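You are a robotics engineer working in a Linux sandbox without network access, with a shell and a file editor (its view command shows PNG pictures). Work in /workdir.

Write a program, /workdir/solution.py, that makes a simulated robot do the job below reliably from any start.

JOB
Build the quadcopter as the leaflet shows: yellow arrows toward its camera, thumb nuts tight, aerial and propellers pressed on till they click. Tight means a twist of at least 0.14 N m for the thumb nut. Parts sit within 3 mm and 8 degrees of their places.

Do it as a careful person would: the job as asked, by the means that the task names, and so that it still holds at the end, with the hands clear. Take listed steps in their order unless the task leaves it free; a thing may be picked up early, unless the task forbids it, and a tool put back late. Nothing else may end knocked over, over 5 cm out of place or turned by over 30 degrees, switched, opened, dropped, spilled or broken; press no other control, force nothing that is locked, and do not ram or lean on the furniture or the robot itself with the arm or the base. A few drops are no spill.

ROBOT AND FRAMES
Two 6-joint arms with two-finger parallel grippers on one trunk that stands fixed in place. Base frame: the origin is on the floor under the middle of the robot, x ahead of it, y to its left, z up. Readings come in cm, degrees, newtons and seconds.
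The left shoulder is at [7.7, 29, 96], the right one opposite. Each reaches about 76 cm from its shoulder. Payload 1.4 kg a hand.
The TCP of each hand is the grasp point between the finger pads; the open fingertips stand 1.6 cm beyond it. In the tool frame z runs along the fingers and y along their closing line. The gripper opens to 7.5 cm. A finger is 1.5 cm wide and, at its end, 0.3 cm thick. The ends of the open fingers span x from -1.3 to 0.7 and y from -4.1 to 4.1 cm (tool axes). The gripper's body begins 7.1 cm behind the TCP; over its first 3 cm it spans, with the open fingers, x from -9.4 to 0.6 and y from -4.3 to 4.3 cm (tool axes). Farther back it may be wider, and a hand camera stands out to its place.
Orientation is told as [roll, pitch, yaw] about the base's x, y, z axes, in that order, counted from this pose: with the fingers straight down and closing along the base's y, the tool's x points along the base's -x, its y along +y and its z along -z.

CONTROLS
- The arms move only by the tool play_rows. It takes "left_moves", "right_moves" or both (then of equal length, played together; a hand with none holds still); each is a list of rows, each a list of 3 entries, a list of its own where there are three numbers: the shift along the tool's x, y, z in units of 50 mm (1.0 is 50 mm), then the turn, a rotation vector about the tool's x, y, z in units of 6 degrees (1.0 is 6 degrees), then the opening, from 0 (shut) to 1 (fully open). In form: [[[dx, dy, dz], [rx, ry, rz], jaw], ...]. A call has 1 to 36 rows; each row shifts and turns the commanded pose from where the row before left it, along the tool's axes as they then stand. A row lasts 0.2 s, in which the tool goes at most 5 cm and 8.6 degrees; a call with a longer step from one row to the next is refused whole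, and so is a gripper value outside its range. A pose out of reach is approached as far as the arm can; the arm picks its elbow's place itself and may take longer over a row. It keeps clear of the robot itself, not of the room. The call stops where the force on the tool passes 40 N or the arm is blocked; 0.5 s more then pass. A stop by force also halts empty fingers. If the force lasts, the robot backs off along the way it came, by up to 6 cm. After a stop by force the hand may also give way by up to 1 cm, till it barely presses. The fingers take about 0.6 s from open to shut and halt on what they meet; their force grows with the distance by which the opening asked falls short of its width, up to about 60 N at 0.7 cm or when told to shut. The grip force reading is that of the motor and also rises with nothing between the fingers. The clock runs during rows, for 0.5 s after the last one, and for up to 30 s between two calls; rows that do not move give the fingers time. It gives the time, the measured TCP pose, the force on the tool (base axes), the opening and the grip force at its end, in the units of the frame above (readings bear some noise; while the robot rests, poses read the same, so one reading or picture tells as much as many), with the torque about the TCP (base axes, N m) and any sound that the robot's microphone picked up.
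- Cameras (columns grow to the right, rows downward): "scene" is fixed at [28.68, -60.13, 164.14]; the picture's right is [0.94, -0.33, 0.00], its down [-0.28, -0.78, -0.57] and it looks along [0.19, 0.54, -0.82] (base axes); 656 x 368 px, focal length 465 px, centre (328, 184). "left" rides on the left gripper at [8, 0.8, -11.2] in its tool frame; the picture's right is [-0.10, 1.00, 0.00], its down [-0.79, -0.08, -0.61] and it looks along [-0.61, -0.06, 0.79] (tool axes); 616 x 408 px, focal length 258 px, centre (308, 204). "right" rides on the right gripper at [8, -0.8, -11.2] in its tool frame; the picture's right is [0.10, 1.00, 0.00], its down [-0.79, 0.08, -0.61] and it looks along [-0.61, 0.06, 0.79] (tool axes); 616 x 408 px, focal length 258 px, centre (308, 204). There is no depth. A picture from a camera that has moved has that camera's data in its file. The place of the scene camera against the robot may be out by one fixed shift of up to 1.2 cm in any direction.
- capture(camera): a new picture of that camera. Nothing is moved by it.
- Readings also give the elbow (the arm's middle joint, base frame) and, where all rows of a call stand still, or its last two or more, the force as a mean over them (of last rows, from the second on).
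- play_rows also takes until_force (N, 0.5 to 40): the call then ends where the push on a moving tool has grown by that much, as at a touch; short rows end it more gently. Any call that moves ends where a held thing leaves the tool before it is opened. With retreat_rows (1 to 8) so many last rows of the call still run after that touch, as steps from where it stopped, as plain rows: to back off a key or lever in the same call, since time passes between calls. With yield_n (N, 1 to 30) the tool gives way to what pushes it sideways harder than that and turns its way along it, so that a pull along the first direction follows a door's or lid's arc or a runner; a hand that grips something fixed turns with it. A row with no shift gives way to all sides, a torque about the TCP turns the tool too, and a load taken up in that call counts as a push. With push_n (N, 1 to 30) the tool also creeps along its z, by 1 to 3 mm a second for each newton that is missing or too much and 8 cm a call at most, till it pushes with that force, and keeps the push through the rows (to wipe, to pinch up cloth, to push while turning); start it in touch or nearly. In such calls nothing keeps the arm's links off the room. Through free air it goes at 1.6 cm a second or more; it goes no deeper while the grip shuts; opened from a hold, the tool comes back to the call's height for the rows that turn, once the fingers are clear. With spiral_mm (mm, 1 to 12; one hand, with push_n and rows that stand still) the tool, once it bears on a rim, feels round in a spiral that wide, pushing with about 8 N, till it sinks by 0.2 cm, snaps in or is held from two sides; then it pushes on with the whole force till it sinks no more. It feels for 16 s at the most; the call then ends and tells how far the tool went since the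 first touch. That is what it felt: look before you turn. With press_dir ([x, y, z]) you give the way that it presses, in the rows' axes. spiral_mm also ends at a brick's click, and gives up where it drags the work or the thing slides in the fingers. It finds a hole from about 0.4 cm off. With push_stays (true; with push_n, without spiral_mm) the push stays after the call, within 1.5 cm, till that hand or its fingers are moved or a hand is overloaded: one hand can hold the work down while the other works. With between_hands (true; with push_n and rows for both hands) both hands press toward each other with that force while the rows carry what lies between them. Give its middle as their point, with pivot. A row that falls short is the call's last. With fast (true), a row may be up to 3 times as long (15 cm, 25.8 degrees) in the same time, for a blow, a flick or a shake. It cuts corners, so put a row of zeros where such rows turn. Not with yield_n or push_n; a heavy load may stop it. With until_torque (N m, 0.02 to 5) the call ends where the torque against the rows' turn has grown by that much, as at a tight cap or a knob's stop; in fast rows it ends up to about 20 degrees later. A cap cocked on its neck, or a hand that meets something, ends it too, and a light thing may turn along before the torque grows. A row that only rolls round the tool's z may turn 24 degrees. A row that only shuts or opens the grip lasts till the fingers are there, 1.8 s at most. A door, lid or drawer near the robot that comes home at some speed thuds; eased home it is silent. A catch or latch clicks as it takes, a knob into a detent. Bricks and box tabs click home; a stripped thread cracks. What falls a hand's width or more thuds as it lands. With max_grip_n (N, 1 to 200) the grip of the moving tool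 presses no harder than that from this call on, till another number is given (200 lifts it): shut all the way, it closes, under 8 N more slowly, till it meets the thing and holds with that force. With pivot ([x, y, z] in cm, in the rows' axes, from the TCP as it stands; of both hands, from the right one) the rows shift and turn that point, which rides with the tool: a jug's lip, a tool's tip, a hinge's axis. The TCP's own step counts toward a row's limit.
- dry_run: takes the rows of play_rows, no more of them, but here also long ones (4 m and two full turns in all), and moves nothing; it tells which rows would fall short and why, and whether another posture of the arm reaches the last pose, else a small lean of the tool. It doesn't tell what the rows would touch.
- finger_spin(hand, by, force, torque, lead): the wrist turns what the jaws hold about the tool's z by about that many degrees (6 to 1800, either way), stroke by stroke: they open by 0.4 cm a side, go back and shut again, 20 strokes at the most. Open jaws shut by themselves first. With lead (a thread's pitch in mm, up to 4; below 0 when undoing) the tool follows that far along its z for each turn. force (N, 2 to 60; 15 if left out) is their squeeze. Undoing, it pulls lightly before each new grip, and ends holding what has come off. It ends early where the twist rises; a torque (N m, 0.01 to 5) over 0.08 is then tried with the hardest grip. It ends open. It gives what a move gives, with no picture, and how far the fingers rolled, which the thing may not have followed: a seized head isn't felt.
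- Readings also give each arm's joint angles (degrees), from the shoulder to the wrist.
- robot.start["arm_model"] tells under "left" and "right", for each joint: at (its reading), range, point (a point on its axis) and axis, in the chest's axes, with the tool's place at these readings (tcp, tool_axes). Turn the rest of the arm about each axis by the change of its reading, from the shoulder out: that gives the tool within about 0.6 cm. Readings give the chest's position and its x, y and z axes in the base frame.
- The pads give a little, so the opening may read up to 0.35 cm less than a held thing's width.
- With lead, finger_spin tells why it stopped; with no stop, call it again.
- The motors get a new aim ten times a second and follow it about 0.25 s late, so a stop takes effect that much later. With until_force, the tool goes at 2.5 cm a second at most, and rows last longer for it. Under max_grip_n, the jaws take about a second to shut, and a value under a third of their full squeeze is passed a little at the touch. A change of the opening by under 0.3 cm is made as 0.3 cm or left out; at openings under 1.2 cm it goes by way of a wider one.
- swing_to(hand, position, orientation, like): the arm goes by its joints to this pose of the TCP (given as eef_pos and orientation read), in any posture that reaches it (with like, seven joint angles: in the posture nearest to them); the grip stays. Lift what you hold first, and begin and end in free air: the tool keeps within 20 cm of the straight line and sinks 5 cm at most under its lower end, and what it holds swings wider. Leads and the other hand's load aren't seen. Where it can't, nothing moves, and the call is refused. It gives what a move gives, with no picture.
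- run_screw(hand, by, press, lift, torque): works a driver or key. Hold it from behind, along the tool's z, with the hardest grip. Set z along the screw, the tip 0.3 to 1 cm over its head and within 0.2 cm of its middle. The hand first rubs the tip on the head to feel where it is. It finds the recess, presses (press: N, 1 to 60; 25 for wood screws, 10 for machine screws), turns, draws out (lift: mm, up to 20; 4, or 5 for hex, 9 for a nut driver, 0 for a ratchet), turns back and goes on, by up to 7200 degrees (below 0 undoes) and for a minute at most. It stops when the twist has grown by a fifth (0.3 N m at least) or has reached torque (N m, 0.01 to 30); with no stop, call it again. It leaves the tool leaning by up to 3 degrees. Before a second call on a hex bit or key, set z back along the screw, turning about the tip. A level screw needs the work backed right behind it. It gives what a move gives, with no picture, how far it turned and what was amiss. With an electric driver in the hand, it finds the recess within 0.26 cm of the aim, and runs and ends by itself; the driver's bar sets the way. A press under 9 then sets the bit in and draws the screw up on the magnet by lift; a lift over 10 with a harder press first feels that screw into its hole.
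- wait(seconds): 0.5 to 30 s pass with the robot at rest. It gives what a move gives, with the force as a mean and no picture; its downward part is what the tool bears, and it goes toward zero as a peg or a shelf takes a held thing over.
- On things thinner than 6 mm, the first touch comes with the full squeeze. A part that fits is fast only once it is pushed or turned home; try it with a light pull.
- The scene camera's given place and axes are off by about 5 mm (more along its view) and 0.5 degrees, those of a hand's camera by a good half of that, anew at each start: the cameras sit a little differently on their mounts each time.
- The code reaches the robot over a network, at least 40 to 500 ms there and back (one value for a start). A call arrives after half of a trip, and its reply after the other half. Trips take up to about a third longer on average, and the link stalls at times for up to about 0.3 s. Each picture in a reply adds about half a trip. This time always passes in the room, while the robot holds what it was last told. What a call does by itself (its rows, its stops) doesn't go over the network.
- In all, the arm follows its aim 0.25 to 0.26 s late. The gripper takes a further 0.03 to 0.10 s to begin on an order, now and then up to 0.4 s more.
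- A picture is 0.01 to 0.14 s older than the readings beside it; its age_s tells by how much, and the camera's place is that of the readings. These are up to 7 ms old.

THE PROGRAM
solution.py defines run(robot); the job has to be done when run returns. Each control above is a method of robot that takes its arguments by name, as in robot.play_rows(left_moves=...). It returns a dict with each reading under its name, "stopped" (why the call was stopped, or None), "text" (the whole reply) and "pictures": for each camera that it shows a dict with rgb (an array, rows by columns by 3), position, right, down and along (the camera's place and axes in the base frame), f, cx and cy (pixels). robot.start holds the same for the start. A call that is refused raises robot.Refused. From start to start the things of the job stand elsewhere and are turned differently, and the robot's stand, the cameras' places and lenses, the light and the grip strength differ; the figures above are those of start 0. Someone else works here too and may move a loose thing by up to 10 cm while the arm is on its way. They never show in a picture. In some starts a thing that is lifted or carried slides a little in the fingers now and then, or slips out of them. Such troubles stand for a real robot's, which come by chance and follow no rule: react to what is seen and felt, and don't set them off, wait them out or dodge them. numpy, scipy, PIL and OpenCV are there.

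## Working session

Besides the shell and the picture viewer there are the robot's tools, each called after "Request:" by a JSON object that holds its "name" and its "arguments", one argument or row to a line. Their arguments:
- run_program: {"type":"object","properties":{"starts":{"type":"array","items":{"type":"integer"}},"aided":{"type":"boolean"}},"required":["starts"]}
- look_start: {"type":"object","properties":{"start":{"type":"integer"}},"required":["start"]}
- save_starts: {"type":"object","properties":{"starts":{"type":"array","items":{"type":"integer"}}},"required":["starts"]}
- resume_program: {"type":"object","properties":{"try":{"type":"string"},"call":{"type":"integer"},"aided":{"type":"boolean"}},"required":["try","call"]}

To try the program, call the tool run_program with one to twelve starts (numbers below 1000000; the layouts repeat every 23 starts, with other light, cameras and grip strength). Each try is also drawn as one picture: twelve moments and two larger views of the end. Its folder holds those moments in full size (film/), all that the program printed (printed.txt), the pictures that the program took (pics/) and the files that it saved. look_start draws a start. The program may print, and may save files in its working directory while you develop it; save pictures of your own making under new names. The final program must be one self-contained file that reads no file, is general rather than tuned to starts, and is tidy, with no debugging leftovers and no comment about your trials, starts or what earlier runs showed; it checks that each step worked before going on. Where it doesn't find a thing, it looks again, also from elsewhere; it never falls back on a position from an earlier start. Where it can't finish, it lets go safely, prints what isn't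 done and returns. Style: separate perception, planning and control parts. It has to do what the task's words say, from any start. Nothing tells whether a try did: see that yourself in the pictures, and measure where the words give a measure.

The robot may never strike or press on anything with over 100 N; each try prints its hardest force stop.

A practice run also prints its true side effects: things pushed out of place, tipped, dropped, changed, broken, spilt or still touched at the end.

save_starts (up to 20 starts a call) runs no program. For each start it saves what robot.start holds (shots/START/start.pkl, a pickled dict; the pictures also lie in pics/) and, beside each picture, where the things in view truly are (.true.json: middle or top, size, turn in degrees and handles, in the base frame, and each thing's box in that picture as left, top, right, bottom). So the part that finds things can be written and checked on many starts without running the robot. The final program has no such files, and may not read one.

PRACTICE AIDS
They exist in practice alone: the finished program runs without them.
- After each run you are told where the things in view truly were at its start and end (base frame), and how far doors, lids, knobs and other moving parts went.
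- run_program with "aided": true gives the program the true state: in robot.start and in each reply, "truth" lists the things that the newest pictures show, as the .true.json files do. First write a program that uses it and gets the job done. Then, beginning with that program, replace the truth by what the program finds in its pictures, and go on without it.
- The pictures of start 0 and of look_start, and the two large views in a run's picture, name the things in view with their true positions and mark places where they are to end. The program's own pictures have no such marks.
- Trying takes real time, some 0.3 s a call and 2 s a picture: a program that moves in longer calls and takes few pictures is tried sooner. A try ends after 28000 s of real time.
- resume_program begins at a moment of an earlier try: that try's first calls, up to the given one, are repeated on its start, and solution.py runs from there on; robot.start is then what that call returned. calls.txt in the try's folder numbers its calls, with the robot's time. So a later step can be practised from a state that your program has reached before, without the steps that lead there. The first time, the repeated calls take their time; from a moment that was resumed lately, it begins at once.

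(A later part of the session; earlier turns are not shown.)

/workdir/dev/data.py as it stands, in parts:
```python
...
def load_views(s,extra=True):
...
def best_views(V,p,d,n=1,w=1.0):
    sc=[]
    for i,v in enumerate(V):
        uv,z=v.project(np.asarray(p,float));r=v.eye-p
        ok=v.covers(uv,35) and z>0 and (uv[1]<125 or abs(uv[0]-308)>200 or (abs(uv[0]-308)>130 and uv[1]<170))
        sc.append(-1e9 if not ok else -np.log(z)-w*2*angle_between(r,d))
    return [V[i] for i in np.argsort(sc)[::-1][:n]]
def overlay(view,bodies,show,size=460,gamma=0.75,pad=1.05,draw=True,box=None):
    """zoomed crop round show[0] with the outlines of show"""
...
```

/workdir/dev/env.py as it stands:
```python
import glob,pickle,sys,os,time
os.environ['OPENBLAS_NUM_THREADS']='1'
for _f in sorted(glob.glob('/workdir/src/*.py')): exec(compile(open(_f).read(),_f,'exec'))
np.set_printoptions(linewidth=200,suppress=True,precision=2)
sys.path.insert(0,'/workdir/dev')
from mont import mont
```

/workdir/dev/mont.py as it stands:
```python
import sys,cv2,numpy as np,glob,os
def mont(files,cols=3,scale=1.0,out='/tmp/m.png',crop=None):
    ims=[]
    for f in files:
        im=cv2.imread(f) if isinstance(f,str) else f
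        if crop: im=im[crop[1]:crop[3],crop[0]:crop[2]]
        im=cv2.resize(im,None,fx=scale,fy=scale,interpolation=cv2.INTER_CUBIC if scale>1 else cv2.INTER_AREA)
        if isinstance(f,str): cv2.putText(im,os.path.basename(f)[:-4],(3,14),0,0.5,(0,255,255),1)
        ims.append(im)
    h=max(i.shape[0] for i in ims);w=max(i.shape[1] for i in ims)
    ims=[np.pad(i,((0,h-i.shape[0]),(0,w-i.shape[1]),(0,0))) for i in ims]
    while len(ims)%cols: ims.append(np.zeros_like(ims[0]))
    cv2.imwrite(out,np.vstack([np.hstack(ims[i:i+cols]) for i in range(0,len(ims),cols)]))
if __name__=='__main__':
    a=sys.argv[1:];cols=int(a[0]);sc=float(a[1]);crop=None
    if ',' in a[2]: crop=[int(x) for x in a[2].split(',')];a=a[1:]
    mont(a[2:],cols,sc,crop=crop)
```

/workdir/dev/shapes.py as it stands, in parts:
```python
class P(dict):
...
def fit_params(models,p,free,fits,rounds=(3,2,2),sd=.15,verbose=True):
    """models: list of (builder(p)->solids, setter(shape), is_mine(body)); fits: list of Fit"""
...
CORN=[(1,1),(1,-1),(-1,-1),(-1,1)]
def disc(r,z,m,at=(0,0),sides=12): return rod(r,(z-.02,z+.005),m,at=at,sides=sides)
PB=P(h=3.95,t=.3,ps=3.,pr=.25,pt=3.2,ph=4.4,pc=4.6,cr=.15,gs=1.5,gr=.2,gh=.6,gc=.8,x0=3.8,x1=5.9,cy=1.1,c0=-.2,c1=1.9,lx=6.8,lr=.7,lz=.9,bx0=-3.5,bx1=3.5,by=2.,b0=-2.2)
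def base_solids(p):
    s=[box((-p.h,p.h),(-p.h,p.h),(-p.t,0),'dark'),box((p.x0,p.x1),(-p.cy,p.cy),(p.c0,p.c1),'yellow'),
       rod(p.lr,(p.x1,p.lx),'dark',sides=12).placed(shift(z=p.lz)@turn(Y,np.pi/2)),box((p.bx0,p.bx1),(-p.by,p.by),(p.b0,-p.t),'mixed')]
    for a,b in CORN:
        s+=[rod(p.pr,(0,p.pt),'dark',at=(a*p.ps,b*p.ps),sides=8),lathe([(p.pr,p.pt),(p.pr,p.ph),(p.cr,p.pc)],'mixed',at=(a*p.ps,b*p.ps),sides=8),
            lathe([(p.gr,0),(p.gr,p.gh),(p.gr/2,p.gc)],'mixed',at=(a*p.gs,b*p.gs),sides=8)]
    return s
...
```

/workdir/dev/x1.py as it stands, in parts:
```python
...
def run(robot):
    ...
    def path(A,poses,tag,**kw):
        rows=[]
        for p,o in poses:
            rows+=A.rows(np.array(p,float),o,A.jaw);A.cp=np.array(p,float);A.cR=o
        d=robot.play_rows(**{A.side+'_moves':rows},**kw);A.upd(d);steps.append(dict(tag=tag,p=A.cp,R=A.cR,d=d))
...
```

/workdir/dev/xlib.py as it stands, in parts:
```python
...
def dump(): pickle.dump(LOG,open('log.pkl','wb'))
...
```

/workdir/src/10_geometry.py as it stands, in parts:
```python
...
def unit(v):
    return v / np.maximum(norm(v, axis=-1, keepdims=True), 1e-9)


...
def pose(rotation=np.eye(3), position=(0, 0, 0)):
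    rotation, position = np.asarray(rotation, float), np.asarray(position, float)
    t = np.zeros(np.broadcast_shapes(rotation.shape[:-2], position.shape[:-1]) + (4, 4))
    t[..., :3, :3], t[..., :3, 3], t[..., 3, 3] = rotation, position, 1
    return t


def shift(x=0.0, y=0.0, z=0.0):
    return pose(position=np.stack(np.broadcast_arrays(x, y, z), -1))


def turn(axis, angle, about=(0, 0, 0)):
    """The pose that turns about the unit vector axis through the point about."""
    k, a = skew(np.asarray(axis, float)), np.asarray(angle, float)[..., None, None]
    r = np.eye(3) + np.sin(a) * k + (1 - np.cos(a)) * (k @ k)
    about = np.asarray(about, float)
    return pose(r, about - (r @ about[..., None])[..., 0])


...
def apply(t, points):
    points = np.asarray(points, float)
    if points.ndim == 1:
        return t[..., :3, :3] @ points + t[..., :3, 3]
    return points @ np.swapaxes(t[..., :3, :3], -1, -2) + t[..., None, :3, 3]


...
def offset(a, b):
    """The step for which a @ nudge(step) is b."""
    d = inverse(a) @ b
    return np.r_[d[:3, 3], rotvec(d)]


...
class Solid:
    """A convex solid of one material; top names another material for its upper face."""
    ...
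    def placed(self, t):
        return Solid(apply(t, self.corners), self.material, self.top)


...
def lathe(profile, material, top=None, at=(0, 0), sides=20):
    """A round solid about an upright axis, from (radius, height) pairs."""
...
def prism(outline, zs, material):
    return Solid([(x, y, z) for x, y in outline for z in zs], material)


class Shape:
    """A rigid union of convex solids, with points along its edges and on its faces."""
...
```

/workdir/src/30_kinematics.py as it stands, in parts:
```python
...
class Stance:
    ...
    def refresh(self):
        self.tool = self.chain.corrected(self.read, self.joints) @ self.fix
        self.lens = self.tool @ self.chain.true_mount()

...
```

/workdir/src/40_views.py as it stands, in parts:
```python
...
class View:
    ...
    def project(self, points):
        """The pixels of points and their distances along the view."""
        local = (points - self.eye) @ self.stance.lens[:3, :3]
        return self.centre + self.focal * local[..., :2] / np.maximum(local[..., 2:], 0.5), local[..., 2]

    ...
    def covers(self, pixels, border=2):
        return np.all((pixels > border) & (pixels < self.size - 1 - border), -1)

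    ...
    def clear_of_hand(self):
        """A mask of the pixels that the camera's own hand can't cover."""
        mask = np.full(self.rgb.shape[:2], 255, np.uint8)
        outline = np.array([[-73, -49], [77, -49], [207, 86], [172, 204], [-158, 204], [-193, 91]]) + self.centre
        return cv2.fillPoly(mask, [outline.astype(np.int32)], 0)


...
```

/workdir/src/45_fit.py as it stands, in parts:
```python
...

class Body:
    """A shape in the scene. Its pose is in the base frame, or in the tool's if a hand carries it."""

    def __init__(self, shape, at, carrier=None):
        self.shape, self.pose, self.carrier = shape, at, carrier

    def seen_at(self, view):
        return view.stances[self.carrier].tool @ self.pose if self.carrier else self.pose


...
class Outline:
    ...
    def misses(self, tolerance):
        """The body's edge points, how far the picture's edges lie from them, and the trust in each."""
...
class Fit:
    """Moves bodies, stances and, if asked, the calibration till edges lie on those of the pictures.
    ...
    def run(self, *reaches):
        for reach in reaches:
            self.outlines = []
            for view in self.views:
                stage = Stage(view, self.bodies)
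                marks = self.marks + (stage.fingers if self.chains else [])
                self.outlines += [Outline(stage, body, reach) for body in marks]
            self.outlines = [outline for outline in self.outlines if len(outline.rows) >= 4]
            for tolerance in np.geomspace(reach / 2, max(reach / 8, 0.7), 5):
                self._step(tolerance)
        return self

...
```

```bash
cd /workdir; cat >> dev/shapes.py <<'E'
PB.update(x0=4.2,x1=6.3,lx=7.3,bx0=-3.8,bx1=4.4,by=2.3,b0=-1.8)
PS=P(r=.65,h=2.2,i=.33)
def spacer_solids(p): return [rod(p.r,(0,p.h),'red'),disc(p.i,p.h,'dark'),disc(p.i,.015,'dark')]
PN=P(r=1.05,h=1.2,i=.3)
def nut_solids(p): return [rod(p.r,(0,p.h),'yellow'),disc(p.i,p.h,'dark'),disc(p.i,.015,'dark')]
def rounded(h,c): return [(a*x,b*y) for a,b in CORN for x,y in ((h,h-c),(h-c,h))]
PP=P(h=4.1,c=.25,t=.2,hs=3.,hr=.3,x0=-1.75,x1=1.75,y=1.7,z=1.6,kx=-2.9,ky=.8,kr=.6,kz=1.5,a0=2.,a1=3.6,aw=.9)
def power_solids(p):
    s=[prism(rounded(p.h,p.c),(0,p.t),'green'),box((p.x0,p.x1),(-p.y,p.y),(p.t,p.z),'mixed'),prism([(p.a0,-p.aw),(p.a0,p.aw),(p.a1,0)],(p.t-.01,p.t+.01),'yellow')]
    s+=[rod(p.kr,(p.t,p.kz),'dark','white',at=(p.kx,b*p.ky),sides=12) for b in (1,-1)]
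    return s+[disc(p.hr,p.t,'mixed',(a*p.hs,b*p.hs),8) for a,b in CORN]
PD=P(h=4.1,c=.25,t=.3,hs=3.,hr=.3,x0=-2.7,x1=2.7,y=1.6,z=1.5,sx=-1.,sr=.85,sz=2.9,si=.3,a0=.6,a1=2.3,aw=.9)
def deck_solids(p):
    s=[prism(rounded(p.h,p.c),(0,p.t),'dark'),box((p.x0,p.x1),(-p.y,p.y),(p.t,p.z),'dark'),prism([(p.a0,-p.aw),(p.a0,p.aw),(p.a1,0)],(p.z-.01,p.z+.01),'yellow')]
    s+=[rod(p.sr,(p.z,p.sz),'mixed','white',at=(p.sx,0),sides=16),disc(p.si,p.sz,'dark',(p.sx,0),8)]
    return s+[disc(p.hr,p.t,'mixed',(a*p.hs,b*p.hs),8) for a,b in CORN]
PA=P(x0=-2.8,x1=1.2,rw=.85,rt=.8,bw=.8,bt=.8,m=8.95,mr=1.6,m0=0.,mt=.8,br=1.4,bz=2.4,sr=.25,sz=3.3,fr=.5,f0=-2.1,hr=.3,ix=-2.12,ir=.25,s0=4.3,s1=4.9,sw=.9,st=1.1,ww=.35,wt=1.)
def arm_solids(p,c):
    return [box((p.x0,p.x1),(-p.rw,p.rw),(0,p.rt),c),box((p.x1,p.m),(-p.bw,p.bw),(0,p.bt),c),rod(p.mr,(p.m0,p.mt),c,at=(p.m,0)),
            rod(p.br,(p.mt,p.bz),'mixed',at=(p.m,0)),rod(p.sr,(p.bz,p.sz),'mixed',at=(p.m,0),sides=8),rod(p.fr,(p.f0,p.m0),'dark',at=(p.m,0),sides=8),
            box((p.s0,p.s1),(-p.sw,p.sw),(-.05,p.st),'dark'),box((p.x1+.3,p.m),(-p.ww,p.ww),(p.bt,p.wt),'mixed'),disc(p.hr,p.rt,'mixed',sides=8),disc(p.ir,p.rt,'mixed',(p.ix,0),8)]
PE=P(pr=.22,p0=0.,c0=.8,c1=1.3,cr=.6,sr=.3,h0=5.2,h1=6.8,hr=1.9,ch=.25)
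def aerial_solids(p):
    return [rod(p.pr,(p.p0,p.c0),'mixed',sides=8),rod(p.cr,(p.c0,p.c1),'dark',sides=12),rod(p.sr,(p.c1,p.h0),'dark',sides=8),lathe([(p.hr-p.ch,p.h0),(p.hr,p.h0+p.ch),(p.hr,p.h1-p.ch),(p.hr-p.ch,p.h1)],'white')]
PR=P(r=.78,h1=1.4,r2=.55,h2=1.9,r3=.15,h3=2.1,w0=.3,y0=0,z0=.5,t0=.1,x1=2.2,w1=.8,y1=0,z1=.5,t1=.3,x2=4.5,w2=.65,y2=0,z2=.5,t2=.15,x3=6.35,w3=.15,y3=0,z3=.5,t3=0.03,x0=.6)
def prop_solids(p,c,hand=1):
    ring=lambda k:[(p[f'x{k}'],hand*(p[f'y{k}']+a*p[f'w{k}']),p[f'z{k}']+a*p[f't{k}']+b*(.06 if k else .15)) for a,b in CORN]
    blade=[Solid(ring(k)+ring(k+1),c) for k in range(3)]
    return [lathe([(p.r,0),(p.r,p.h1),(p.r2,p.h2),(p.r3,p.h3)],c,sides=12)]+blade+[b.placed(turn(Z,np.pi)) for b in blade]
SH={}
BUILD={'base':lambda p:base_solids(p),'spacer':spacer_solids,'nut':nut_solids,'power':power_solids,'deck':deck_solids,'orange':lambda p:arm_solids(p,'orange'),'blue':lambda p:arm_solids(p,'blue'),
       'aerial':aerial_solids,'green':lambda p:prop_solids(p,'green',1),'white':lambda p:prop_solids(p,'white',-1)}
PARAMS={'base':PB,'spacer':PS,'nut':PN,'power':PP,'deck':PD,'orange':PA,'blue':PA,'aerial':PE,'green':PR,'white':PR}
if os.path.exists('/workdir/dev/params.pkl'):
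    for k,q in pickle.load(open('/workdir/dev/params.pkl','rb')).items(): PARAMS[k].update({a:b for a,b in q.items() if a in PARAMS[k]})
def save_params(): pickle.dump({k:dict(q) for k,q in PARAMS.items()},open('/workdir/dev/params.pkl','wb'))
for k in BUILD: SH[k]=Shape(BUILD[k](PARAMS[k]))
def mk(kind,T): b=Body(SH[kind],T);b.kind=kind;return b
def truth_bodies(s,V):
    import json
    T={};out=[]
    for f in glob.glob(f'/workdir/shots/{s}/pics/*.true.json'):
        for t in json.load(open(f))['things']: T[tuple(t['centre'])]=t
    for t in T.values():
        c=shift(*t['centre'])@turn(Z,rad(t['yaw']));n=t['name'];b=None
        if n=='spacer': b=mk('spacer',c@shift(z=-1.1))
        if n=='thumb nut': b=mk('nut',c@shift(z=-.6))
        if n=='power board' : b=mk('power',c@turn(Z,-np.pi/2)@shift(z=-.85))
        if n=='controller deck': b=mk('deck',c@turn(Z,-np.pi/2)@shift(z=-1.45))
        if n=='motor arm':
            at=c@turn(Y,-rad(t['tilt']))@shift(-3.9,0,-.6);p=apply(at,[-1,0,.8]);cols=[v.rgb[tuple(v.project(p)[0].astype(int)[::-1])] for v in V if v.covers(v.project(p)[0]) and v.project(p)[1]>3 and v.clear_of_hand()[tuple(v.project(p)[0].astype(int)[::-1])]]
            m=np.median(cols,0) if cols else [1,0,0];b=mk('orange' if m[0]>m[2] else 'blue',at)
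        if b: b.truth=b.pose.copy();b.tilt=t['tilt'];out.append(b)
    return out
def belief(b,sd=1.,ang=10): return (b.pose.copy(),np.diag(np.r_[[sd]*3,rad([ang]*3)]**-2.))
def sheet(b,V,B,dirs=[(-1,0,1),(-1,1,.5),(0,1,1),(0,0,1),(-1,-1,.5),(0,-1,.6)],size=500,cols=3,draw=True):
    p=apply(b.pose,b.shape.middle);out=[]
    for d in dirs:
        v=[v for v in best_views(V,p,unit(np.array(d,float)),6,1.5) if v not in out][0];out.append(v)
    return [overlay(v,B,[b],size,0.65,draw=draw) for v in out]
E
cat > /tmp/a.py <<'E'
exec(open('/workdir/dev/env.py').read());exec(open('/workdir/dev/data.py').read());exec(open('/workdir/dev/shapes.py').read())
S={}
for s,by,yaw in ((0,2.1,180),(3,None,0),(9,None,0)):
    st,ch,V=load_views(s);B=truth_bodies(s,V)
    V=[v for v in V if v.stance.read[2,3]>79]
    t=time.time()
    f=Fit(V,B,{b:belief(b,.05,1 if b.tilt==0 else 5) for b in B if b.kind in('spacer','nut')}|{b:belief(b,.4,4) for b in B if b.kind not in('spacer','nut')},chains=ch).run(12,8,5,3);print(time.time()-t)
    print(np.array([offset(np.eye(4),v.stance.fix) for v in V]).std(0)*[1,1,1,57,57,57])
    for b in B:
        os_=[o for o in f.outlines if o.body is b];e=offset(b.truth,b.pose);print(b.kind,b.tilt,e[:3],np.degrees(e[3:]),len(os_),np.concatenate([o.misses(.8)[2] for o in os_]).mean().round(2))
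    for k in SIDES: print(np.degrees(ch[k].calibration[:10]),ch[k].calibration[10:13],np.degrees(ch[k].calibration[13:]))
    S[s]=(st,ch,V,B)
pickle.dump(S,open('/tmp/S.pkl','wb'))
st,ch,V,B=S[0]
mont(sum([sheet([b for b in B if b.kind==k][0],V,B,[(-1,0,1),(0,1,.5),(0,0,1),(0,-1,.5)],460) for k in('orange','power','deck')],[]),4)
E
python /tmp/a.py
```

```text
15.050885200500488
[0.19 0.19 0.13 0.33 0.3  0.19]
orange 9 [-0.21 -0.35 -0.37] [0.59 0.16 1.  ] 34 0.57
orange 0 [-0.4  -0.14 -0.37] [ 0.7  -0.05  0.49] 31 0.62
blue 9 [-0.42 -0.11 -0.45] [ 1.13  0.23 -0.05] 21 0.62
blue 0 [-0.38 -0.05 -0.45] [-0.94  0.06  0.26] 27 0.62
power 0 [-0.04  0.16  0.26] [-0.46 -0.63  0.06] 62 0.68
spacer 0 [ 0.22  0.28 -0.2 ] [-0.58  0.65  0.08] 19 0.76
spacer 0 [ 0.02  0.18 -0.02] [-0.53  0.12 -2.64] 34 0.77
spacer 0 [-0.01  0.23 -0.06] [-0.58  0.34  0.07] 35 0.77
spacer 0 [ 0.12 -0.03  0.03] [0.21 0.53 0.04] 40 0.74
deck 0 [0.05 0.06 0.24] [-0.5  -0.03 -0.27] 65 0.61
nut 0 [ 0.08  0.15 -0.03] [-1.    1.4   0.09] 26 0.62
nut 0 [-0.05  0.06  0.04] [0.18 2.61 0.35] 54 0.53
nut 0 [-0.01 -0.02  0.08] [ 0.71  0.61 -0.91] 52 0.55
nut 0 [ 0.02 -0.1   0.14] [ 1.79 -0.78 -0.04] 15 0.52
[-0.83  2.14 -2.64  4.06 -0.15 -1.26 -0.01  0.01  0.05 -0.06] [ 0.23 -0.08 -0.01] [-0.02 -0.71 -0.09]
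[-0.09 -0.08 -1.2   1.96  0.96  2.71  0.01  0.01  0.02  0.  ] [-0.3   0.21  0.57] [ 0.22  0.52 -0.  ]
10.61526370048523
[0.14 0.17 0.11 0.31 0.22 0.15]
orange 0 [-0.28 -0.14 -0.38] [ 0.55 -0.11  0.22] 27 0.57
orange 9 [ 0.06  0.17 -0.25] [-0.04  0.21  0.51] 41 0.62
blue 0 [-0.22 -0.38 -0.4 ] [-0.26  0.1   0.45] 13 0.61
blue 0 [-0.32 -0.09 -0.37] [-1.77 -0.01  0.26] 32 0.62
power 0 [-0.03 -0.01  0.22] [1.02 1.23 0.27] 30 0.59
spacer 0 [ 0.17 -0.2  -0.07] [ 0.87 -0.53  0.09] 16 0.71
spacer 0 [ 0.05  0.07 -0.03] [-1.05 -0.1  -0.13] 27 0.73
spacer 0 [-0.    0.06  0.03] [-0.81  0.23  0.28] 23 0.75
spacer 0 [-0.19 -0.09 -0.09] [ 0.38 -0.92 -0.81] 23 0.71
deck 0 [ 0.01 -0.04  0.15] [-0.11 -0.18  0.3 ] 40 0.66
nut 0 [-0.   -0.05  0.04] [ 2.08  0.44 -0.03] 20 0.63
nut 0 [ 0.   -0.06  0.03] [-0.77 -0.72 -0.13] 28 0.55
nut 0 [-0.    0.01  0.01] [1.95 1.73 0.4 ] 27 0.57
nut 0 [ 0.13 -0.02  0.04] [-0.22 -1.94  0.02] 20 0.62
[-0.99  0.97 -1.5   2.74 -0.19  0.32 -0.    0.    0.05 -0.04] [-0.2   0.32  0.02] [ 0.09 -0.81  0.2 ]
[-0.27 -0.88 -0.23  0.49 -0.48 -1.02  0.01  0.01  0.03  0.01] [-0.37  0.03  0.07] [0.14 0.53 0.12]
9.647396564483643
[0.11 0.15 0.09 0.18 0.18 0.11]
orange 12 [-0.29  0.24 -0.06] [ 0.56  0.61 -0.12] 13 0.58
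orange 9 [ 0.33 -0.21 -0.58] [ 1.16  0.21 -0.1 ] 23 0.64
blue 0 [-0.26  0.12 -0.06] [-0.38  0.31 -0.11] 11 0.59
blue 0 [-0.21  0.31 -0.34] [ 0.38  0.24 -0.06] 19 0.63
power 8 [ 0.    0.2  -0.48] [ 4.76 -6.07 -0.41] 37 0.71
spacer 0 [ 0.02 -0.04  0.11] [ 0.72  0.04 -0.21] 15 0.77
spacer 0 [ 0.07  0.19 -0.16] [ 0.15 -0.98  0.  ] 25 0.71
spacer 0 [ 0.06 -0.07  0.05] [ 0.44  0.71 -0.06] 15 0.77
spacer 0 [-0.08  0.    0.05] [0.44 0.61 0.13] 20 0.75
deck 0 [ 0.1   0.09 -0.16] [-1.1  -0.21 -0.31] 33 0.65
nut 0 [-0.06 -0.02 -0.09] [-1.39 -2.1  -0.1 ] 24 0.58
nut 0 [ 0.07 -0.05 -0.07] [-0.09  0.06 -0.01] 23 0.55
nut 0 [-0.05  0.01  0.07] [ 1.46 -0.74 -0.08] 10 0.56
nut 0 [0.02 0.06 0.02] [-0.38  0.57  0.05] 17 0.56
[ 0.3  -1.06  0.26 -0.95  0.51 -1.98  0.02 -0.01  0.03  0.09] [-0.56  0.38 -0.38] [ 0.04  1.73 -1.63]
[-0.37 -2.08  1.25 -1.39 -0.27 -1.26  0.03 -0.   -0.01  0.06] [-0.18 -0.09 -0.32] [0.04 0.07 0.02]
```

View /tmp/m.png

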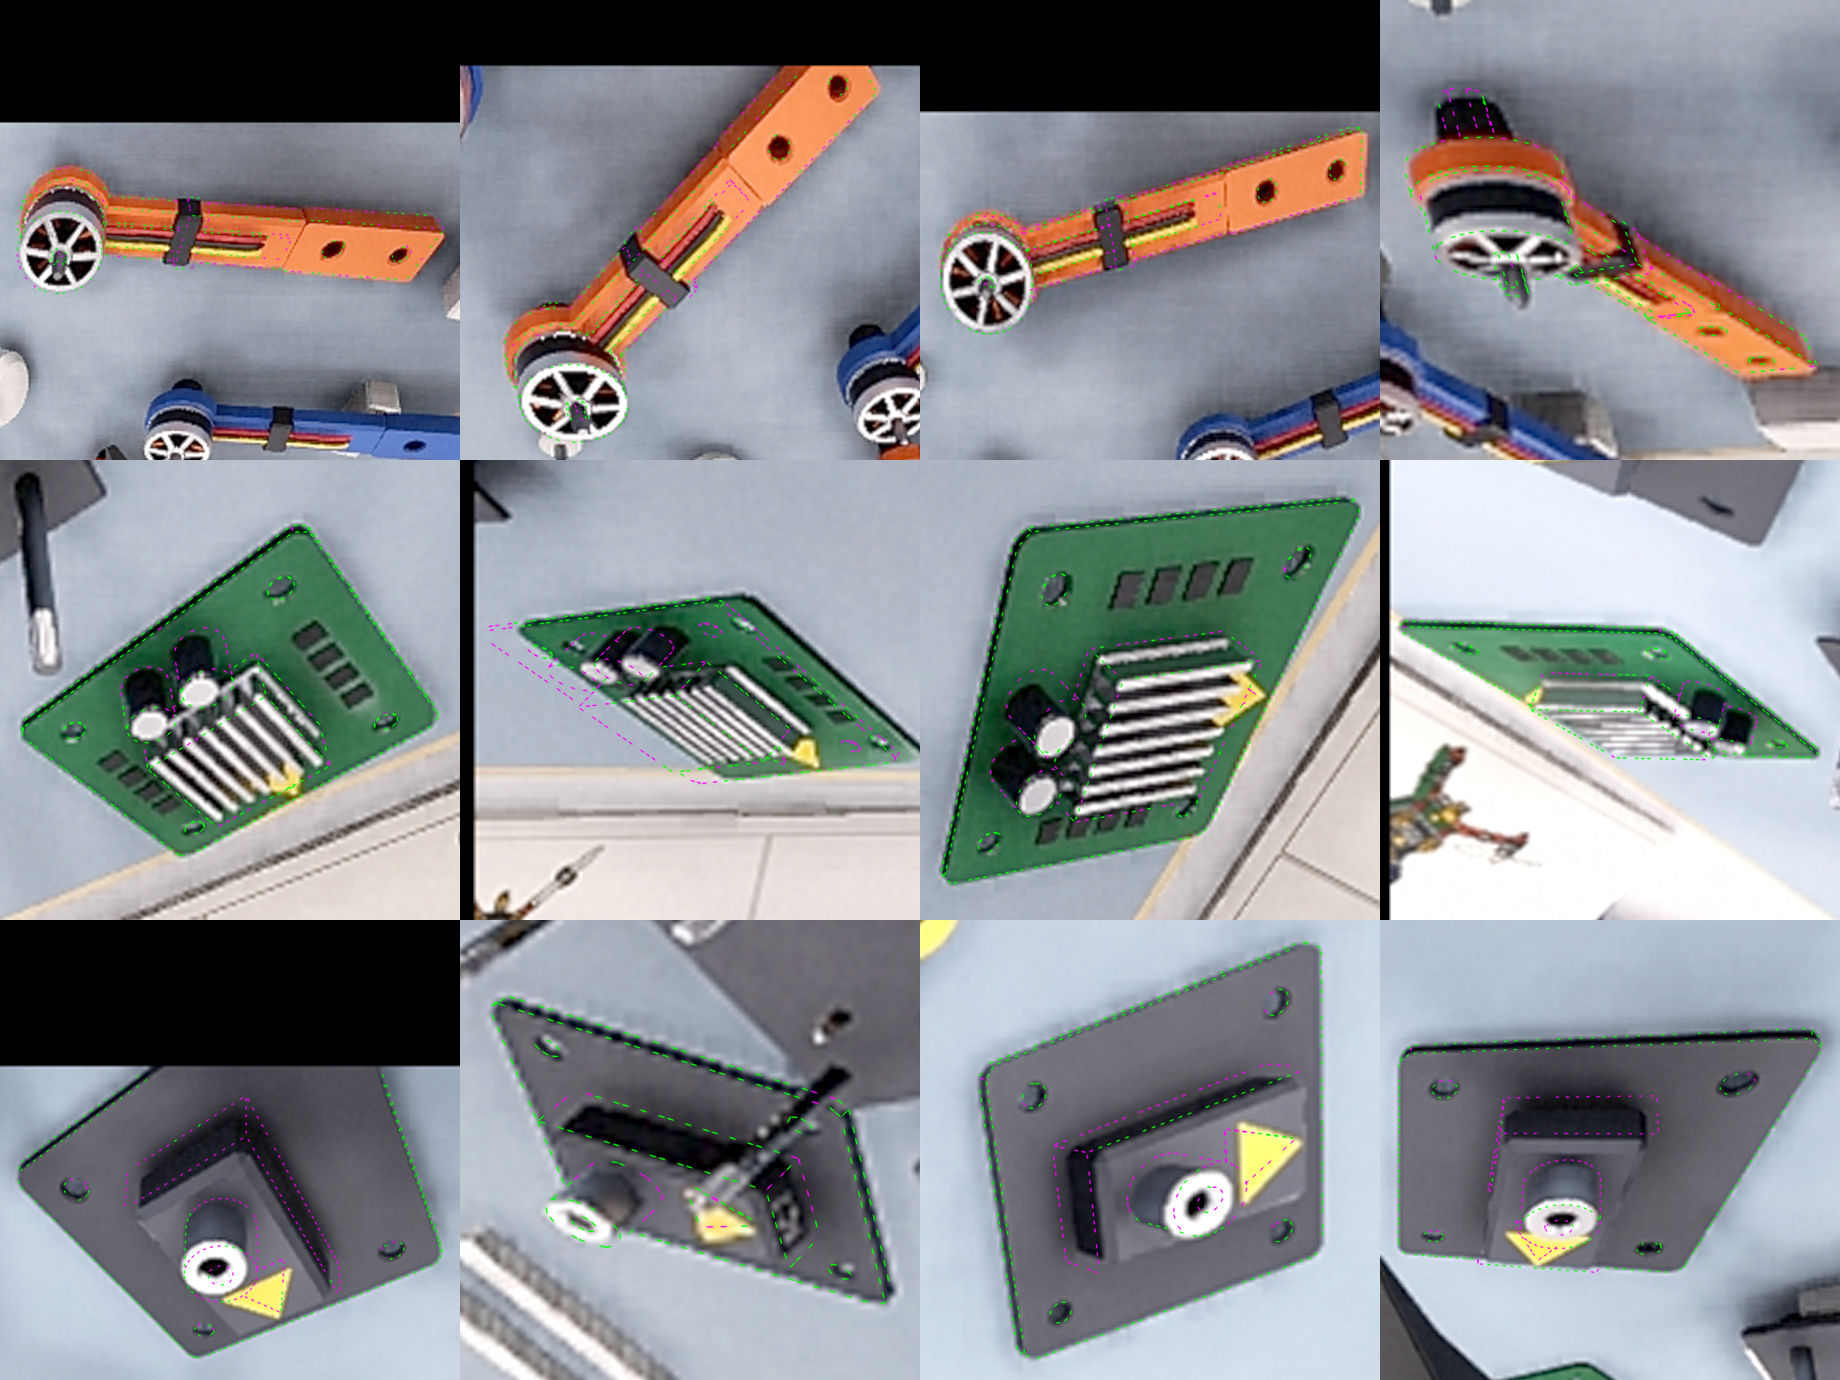

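```bash
cd /workdir; python - <<'E'
s=open('dev/shapes.py').read()
s=s.replace("prism([(p.a0,-p.aw),(p.a0,p.aw),(p.a1,0)],(p.t-.01,p.t+.01),'yellow')]","prism([(p.a0,-p.aw),(p.a0,p.aw),(p.a1,0)],(p.z-.01,p.z+.01),'yellow')]")
s=s.replace("x0=-1.75,x1=1.75,y=1.7,z=1.6,kx=-2.9,ky=.8,kr=.6,kz=1.5,a0=2.,a1=3.6,aw=.9","x0=-1.7,x1=1.7,y=1.6,z=1.6,kx=-2.8,ky=.8,kr=.5,kz=1.4,a0=.9,a1=2.2,aw=.8")
s=s.replace("x0=-2.7,x1=2.7,y=1.6,z=1.5,sx=-1.,sr=.85,sz=2.9,si=.3,a0=.6,a1=2.3,aw=.9","x0=-2.4,x1=2.4,y=1.35,z=1.6,sx=-1.,sr=.7,sz=2.9,si=.3,a0=.9,a1=2.3,aw=.9")
s=s.replace("box((p.x1+.3,p.m),(-p.ww,p.ww)","box((p.w0,p.m),(-p.ww,p.ww)").replace("ww=.35,wt=1.","ww=.35,wt=1.,w0=2.2")
s=s.replace("rod(p.fr,(p.f0,p.m0),'dark',at=(p.m,0),sides=8)","lathe([(p.fr,p.f0),(p.fr2,p.m0)],'dark',at=(p.m,0),sides=12)").replace("fr=.5,f0=-2.1","fr=.6,fr2=.8,f0=-1.8")
s=s.replace("shift(-3.9,0,-.6)","shift(-3.9-.25,0,-.95)")
s+='''
def refit(S,kinds,free,rounds=(5,4,3,3,2,2),sd=.2,near=28):
    p=PARAMS[kinds[0]];fits=[]
    for st,ch,V,B in S.values():
        mine=[b for b in B if b.kind in kinds]
        for b in mine:
            c=apply(b.pose,b.shape.middle)
            W=[v for v in V if v.covers(v.project(c)[0],-10) and 3<v.project(c)[1] and norm(c-v.eye)<near and not getattr(v,'bad',0)]
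            if len(W)<2: continue
            f=Fit(W,B,{b:belief(b,.5,5)})
            means={v.stance:v.stance.fix.copy() for v in W}
            def pri(f=f,means=means):
                for body,(m,i) in f.beliefs.items(): yield body,i,offset(body.pose,m)
                for s in f.stances: yield s,np.diag((Fit.FIX_SPREAD/4)**-2),offset(s.fix,means[s])
            f._priors=pri;fits.append(f)
    def setter(k):
        def f(shape):
            SH[k]=shape
            for _,_,_,B in S.values():
                for b in B:
                    if b.kind==k: b.shape=shape
        return f
    print(kinds,end=' ');fit_params([(BUILD[k],setter(k)) for k in kinds],p,free,fits,rounds,sd)
def rejoin(S,reaches=(5,3),verbose=True):
    for s,(st,ch,V,B) in S.items():
        bel={b:((b.truth,belief(b,.04,1 if b.tilt==0 else 5)[1]) if b.kind in('spacer','nut') else belief(b,.5,5)) for b in B}
        f=Fit(V,B,bel,chains=ch).run(*reaches)
        for v in V:
            t=[o.misses(.8)[2] for o in f.outlines if o.view is v and not o.body.carrier];v.trust=np.concatenate(t).mean() if t else 0;v.n=sum(map(len,t));v.bad=v.trust<.45 or v.n<150
        if verbose:
            print(s,'fix sd',np.array([offset(np.eye(4),v.stance.fix) for v in V if not v.bad]).std(0)*[1,1,1,57,57,57],'bad',[(i,round(v.trust,2),v.n) for i,v in enumerate(V) if v.bad and v.n>=150])
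            for k in SIDES: print(np.degrees(ch[k].calibration[:10]),ch[k].calibration[10:13],np.degrees(ch[k].calibration[13:]))
def loadS():
    S=pickle.load(open('/tmp/S.pkl','rb'))
    for _,_,_,B in S.values():
        for b in B: b.shape=SH[b.kind]
    return S
def saveS(S): pickle.dump(S,open('/tmp/S.pkl','wb'));save_params()
'''
open('dev/shapes.py','w').write(s)
s=open('src/45_fit.py').read()
s=s.replace("marks = self.marks + (stage.fingers if self.chains else [])","marks = self.marks + (stage.fingers if self.chains and USE_FINGERS else [])")
s=s.replace("class Body:","USE_FINGERS = False\nclass Body:")
open('src/45_fit.py','w').write(s)
E
cat > dev/all.py <<'E'
exec(open('/workdir/dev/env.py').read());exec(open('/workdir/dev/data.py').read());exec(open('/workdir/dev/shapes.py').read())
E
cat > /tmp/a.py <<'E'
exec(open('/workdir/dev/all.py').read())
S={}
for s in (0,3,9):
    st,ch,V=load_views(s);B=truth_bodies(s,V)
    if s==0: B.append(mk('base',shift(55.17,2.01,76.8)@turn(Z,np.pi)))
    S[s]=(st,ch,[v for v in V if v.stance.read[2,3]>79],B)
rejoin(S,(14,10,6,4))
for _,_,V,_ in S.values():
    for v in V: v.stance.fix=np.eye(4);v.stance.refresh()
rejoin(S,(8,5,3))
refit(S,['base'],[k for k in PB if k not in()])
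refit(S,['power'],list(PP));refit(S,['deck'],list(PD));refit(S,['orange','blue'],list(PA));refit(S,['spacer'],list(PS));refit(S,['nut'],list(PN))
rejoin(S);saveS(S)
E
time python /tmp/a.py
```

```text
0 fix sd [0.21 0.23 0.13 0.27 0.28 0.16] bad []
[-0.81  2.3  -3.47  4.81 -0.43 -1.7  -0.01  0.01  0.08 -0.02] [ 0.06 -0.4   0.26] [-0.16 -0.15 -0.13]
[-0.11  0.28 -1.27  1.87  0.55  2.43  0.01  0.    0.02  0.02] [-0.09  0.13  0.42] [ 0.17 -0.2  -0.06]
3 fix sd [0.16 0.15 0.1  0.26 0.26 0.13] bad []
[-1.01  1.72 -2.2   3.08 -0.47 -0.2  -0.01  0.    0.06 -0.05] [-0.45  0.1  -0.13] [-0.02 -0.15  0.08]
[-0.41 -0.67 -0.27  0.46 -0.78 -1.35  0.01  0.01  0.03  0.02] [-0.23 -0.07 -0.06] [0.01 0.07 0.11]
9 fix sd [0.12 0.17 0.07 0.13 0.08 0.11] bad []
[ 0.5  -1.01  0.59 -1.45  1.02  0.5   0.02 -0.01  0.02  0.07] [ 0.09  0.43 -0.6 ] [ 0.01 -0.17 -0.18]
[-0.16 -1.54  0.99 -1.52 -0.24 -1.09  0.02 -0.    0.01  0.06] [-0.18 -0.17 -0.56] [-0.06 -0.1  -0.03]
0 fix sd [0.2  0.21 0.13 0.28 0.28 0.17] bad []
[-0.82  2.3  -3.44  4.78 -0.39 -1.66 -0.01  0.01  0.08 -0.04] [ 0.06 -0.42  0.28] [-0.23 -0.15 -0.12]
[-0.09  0.3  -1.32  1.87  0.55  2.41  0.01  0.    0.02  0.02] [-0.09  0.13  0.43] [ 0.17 -0.2  -0.06]
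3 fix sd [0.16 0.14 0.09 0.25 0.26 0.14] bad []
[-1.05  1.67 -2.22  3.09 -0.49 -0.26 -0.01  0.    0.06 -0.06] [-0.46  0.12 -0.14] [-0.02 -0.13  0.09]
[-0.43 -0.61 -0.24  0.45 -0.78 -1.35  0.01  0.    0.03  0.01] [-0.25 -0.07 -0.07] [0.02 0.09 0.13]
9 fix sd [0.12 0.17 0.07 0.13 0.08 0.11] bad []
[ 0.49 -1.    0.59 -1.45  1.    0.49  0.02 -0.01  0.01  0.07] [ 0.09  0.44 -0.59] [ 0.03 -0.17 -0.18]
[-0.16 -1.54  1.02 -1.56 -0.26 -1.08  0.02 -0.    0.01  0.06] [-0.17 -0.17 -0.57] [-0.07 -0.11 -0.04]
['base'] n 4287 trust 0.61 rms 0.48 last step 0.028
h=4.089, t=0.188, ps=2.992, pr=0.242, pt=3.238(±0.04), ph=4.427(±0.05), pc=4.549(±0.02), cr=0.163, gs=1.543, gr=0.191, gh=0.631(±0.07), gc=0.847(±0.02), x0=4.464, x1=6.323, cy=0.980, c0=-0.044(±0.04), c1=1.908(±0.02), lx=7.153, lr=0.608, lz=1.125(±0.02), bx0=-3.909(±0.07), bx1=4.492(±0.02), by=2.280(±0.03), b0=-1.644(±0.06)
['power'] n 2134 trust 0.70 rms 0.38 last step 0.022
h=4.145, c=0.324(±0.02), t=0.012, hs=2.979, hr=0.236, x0=-1.534(±0.02), x1=1.690(±0.03), y=1.568, z=1.303(±0.02), kx=-3.060(±0.02), ky=0.690, kr=0.438, kz=1.599(±0.02), a0=1.186(±0.05), a1=1.774(±0.06), aw=0.776(±0.12)
['deck'] n 6086 trust 0.67 rms 0.42 last step 0.058
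h=4.157, c=0.324, t=0.047, hs=3.043, hr=0.261, x0=-2.631, x1=2.260, y=1.341, z=1.570, sx=-1.175, sr=0.755, sz=2.715, si=0.300, a0=0.787, a1=2.297(±0.02), aw=1.069
['orange', 'blue'] n 15369 trust 0.64 rms 0.50 last step 0.024
x0=-2.904, x1=1.187(±0.02), rw=0.798, rt=0.937, bw=0.806, bt=0.772, m=8.864, mr=1.591, m0=-0.054, mt=0.849, br=1.359, bz=2.333, sr=0.271, sz=3.238(±0.03), fr=0.715(±0.02), fr2=0.852(±0.12), f0=-1.780(±0.03), hr=0.304, ix=-2.079(±0.02), ir=0.252, s0=4.438, s1=5.249, sw=0.817, st=1.072, ww=0.256, wt=0.914, w0=2.220(±0.02)
['spacer'] n 3735 trust 0.79 rms 0.34 last step 0.001
r=0.639, h=2.061, i=0.276
['nut'] n 5819 trust 0.61 rms 0.54 last step 0.005
r=1.076, h=0.902, i=0.294
0 fix sd [0.22 0.25 0.14 0.26 0.28 0.16] bad []
[-0.75  2.36 -3.35  4.55 -0.35 -1.62 -0.01  0.01  0.08 -0.04] [ 0.05 -0.4   0.32] [-0.13 -0.14 -0.11]
[-0.1   0.61 -1.24  1.52  0.56  2.45  0.    0.01  0.03  0.03] [-0.09  0.05  0.48] [ 0.14 -0.13 -0.  ]
3 fix sd [0.18 0.17 0.09 0.25 0.26 0.13] bad []
[-0.97  1.75 -2.42  3.2  -0.43 -0.24 -0.01  0.    0.07 -0.05] [-0.48  0.03 -0.  ] [-0.04 -0.11  0.12]
[-0.53 -0.21 -0.24  0.22 -1.07 -1.4   0.01  0.01  0.05  0.03] [-0.24 -0.09  0.03] [0.06 0.04 0.08]
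9 fix sd [0.11 0.15 0.08 0.12 0.09 0.12] bad []
[ 0.64 -0.94  0.65 -1.59  1.13  0.52  0.02 -0.01  0.02  0.08] [ 0.07  0.41 -0.42] [ 0.1  -0.17 -0.17]
[-0.08 -1.2   1.1  -1.79 -0.29 -0.96  0.02 -0.    0.01  0.06] [-0.08 -0.17 -0.44] [-0.02 -0.14 -0.11]
real	1m8.308s
user	1m7.982s
sys	0m0.260s
```

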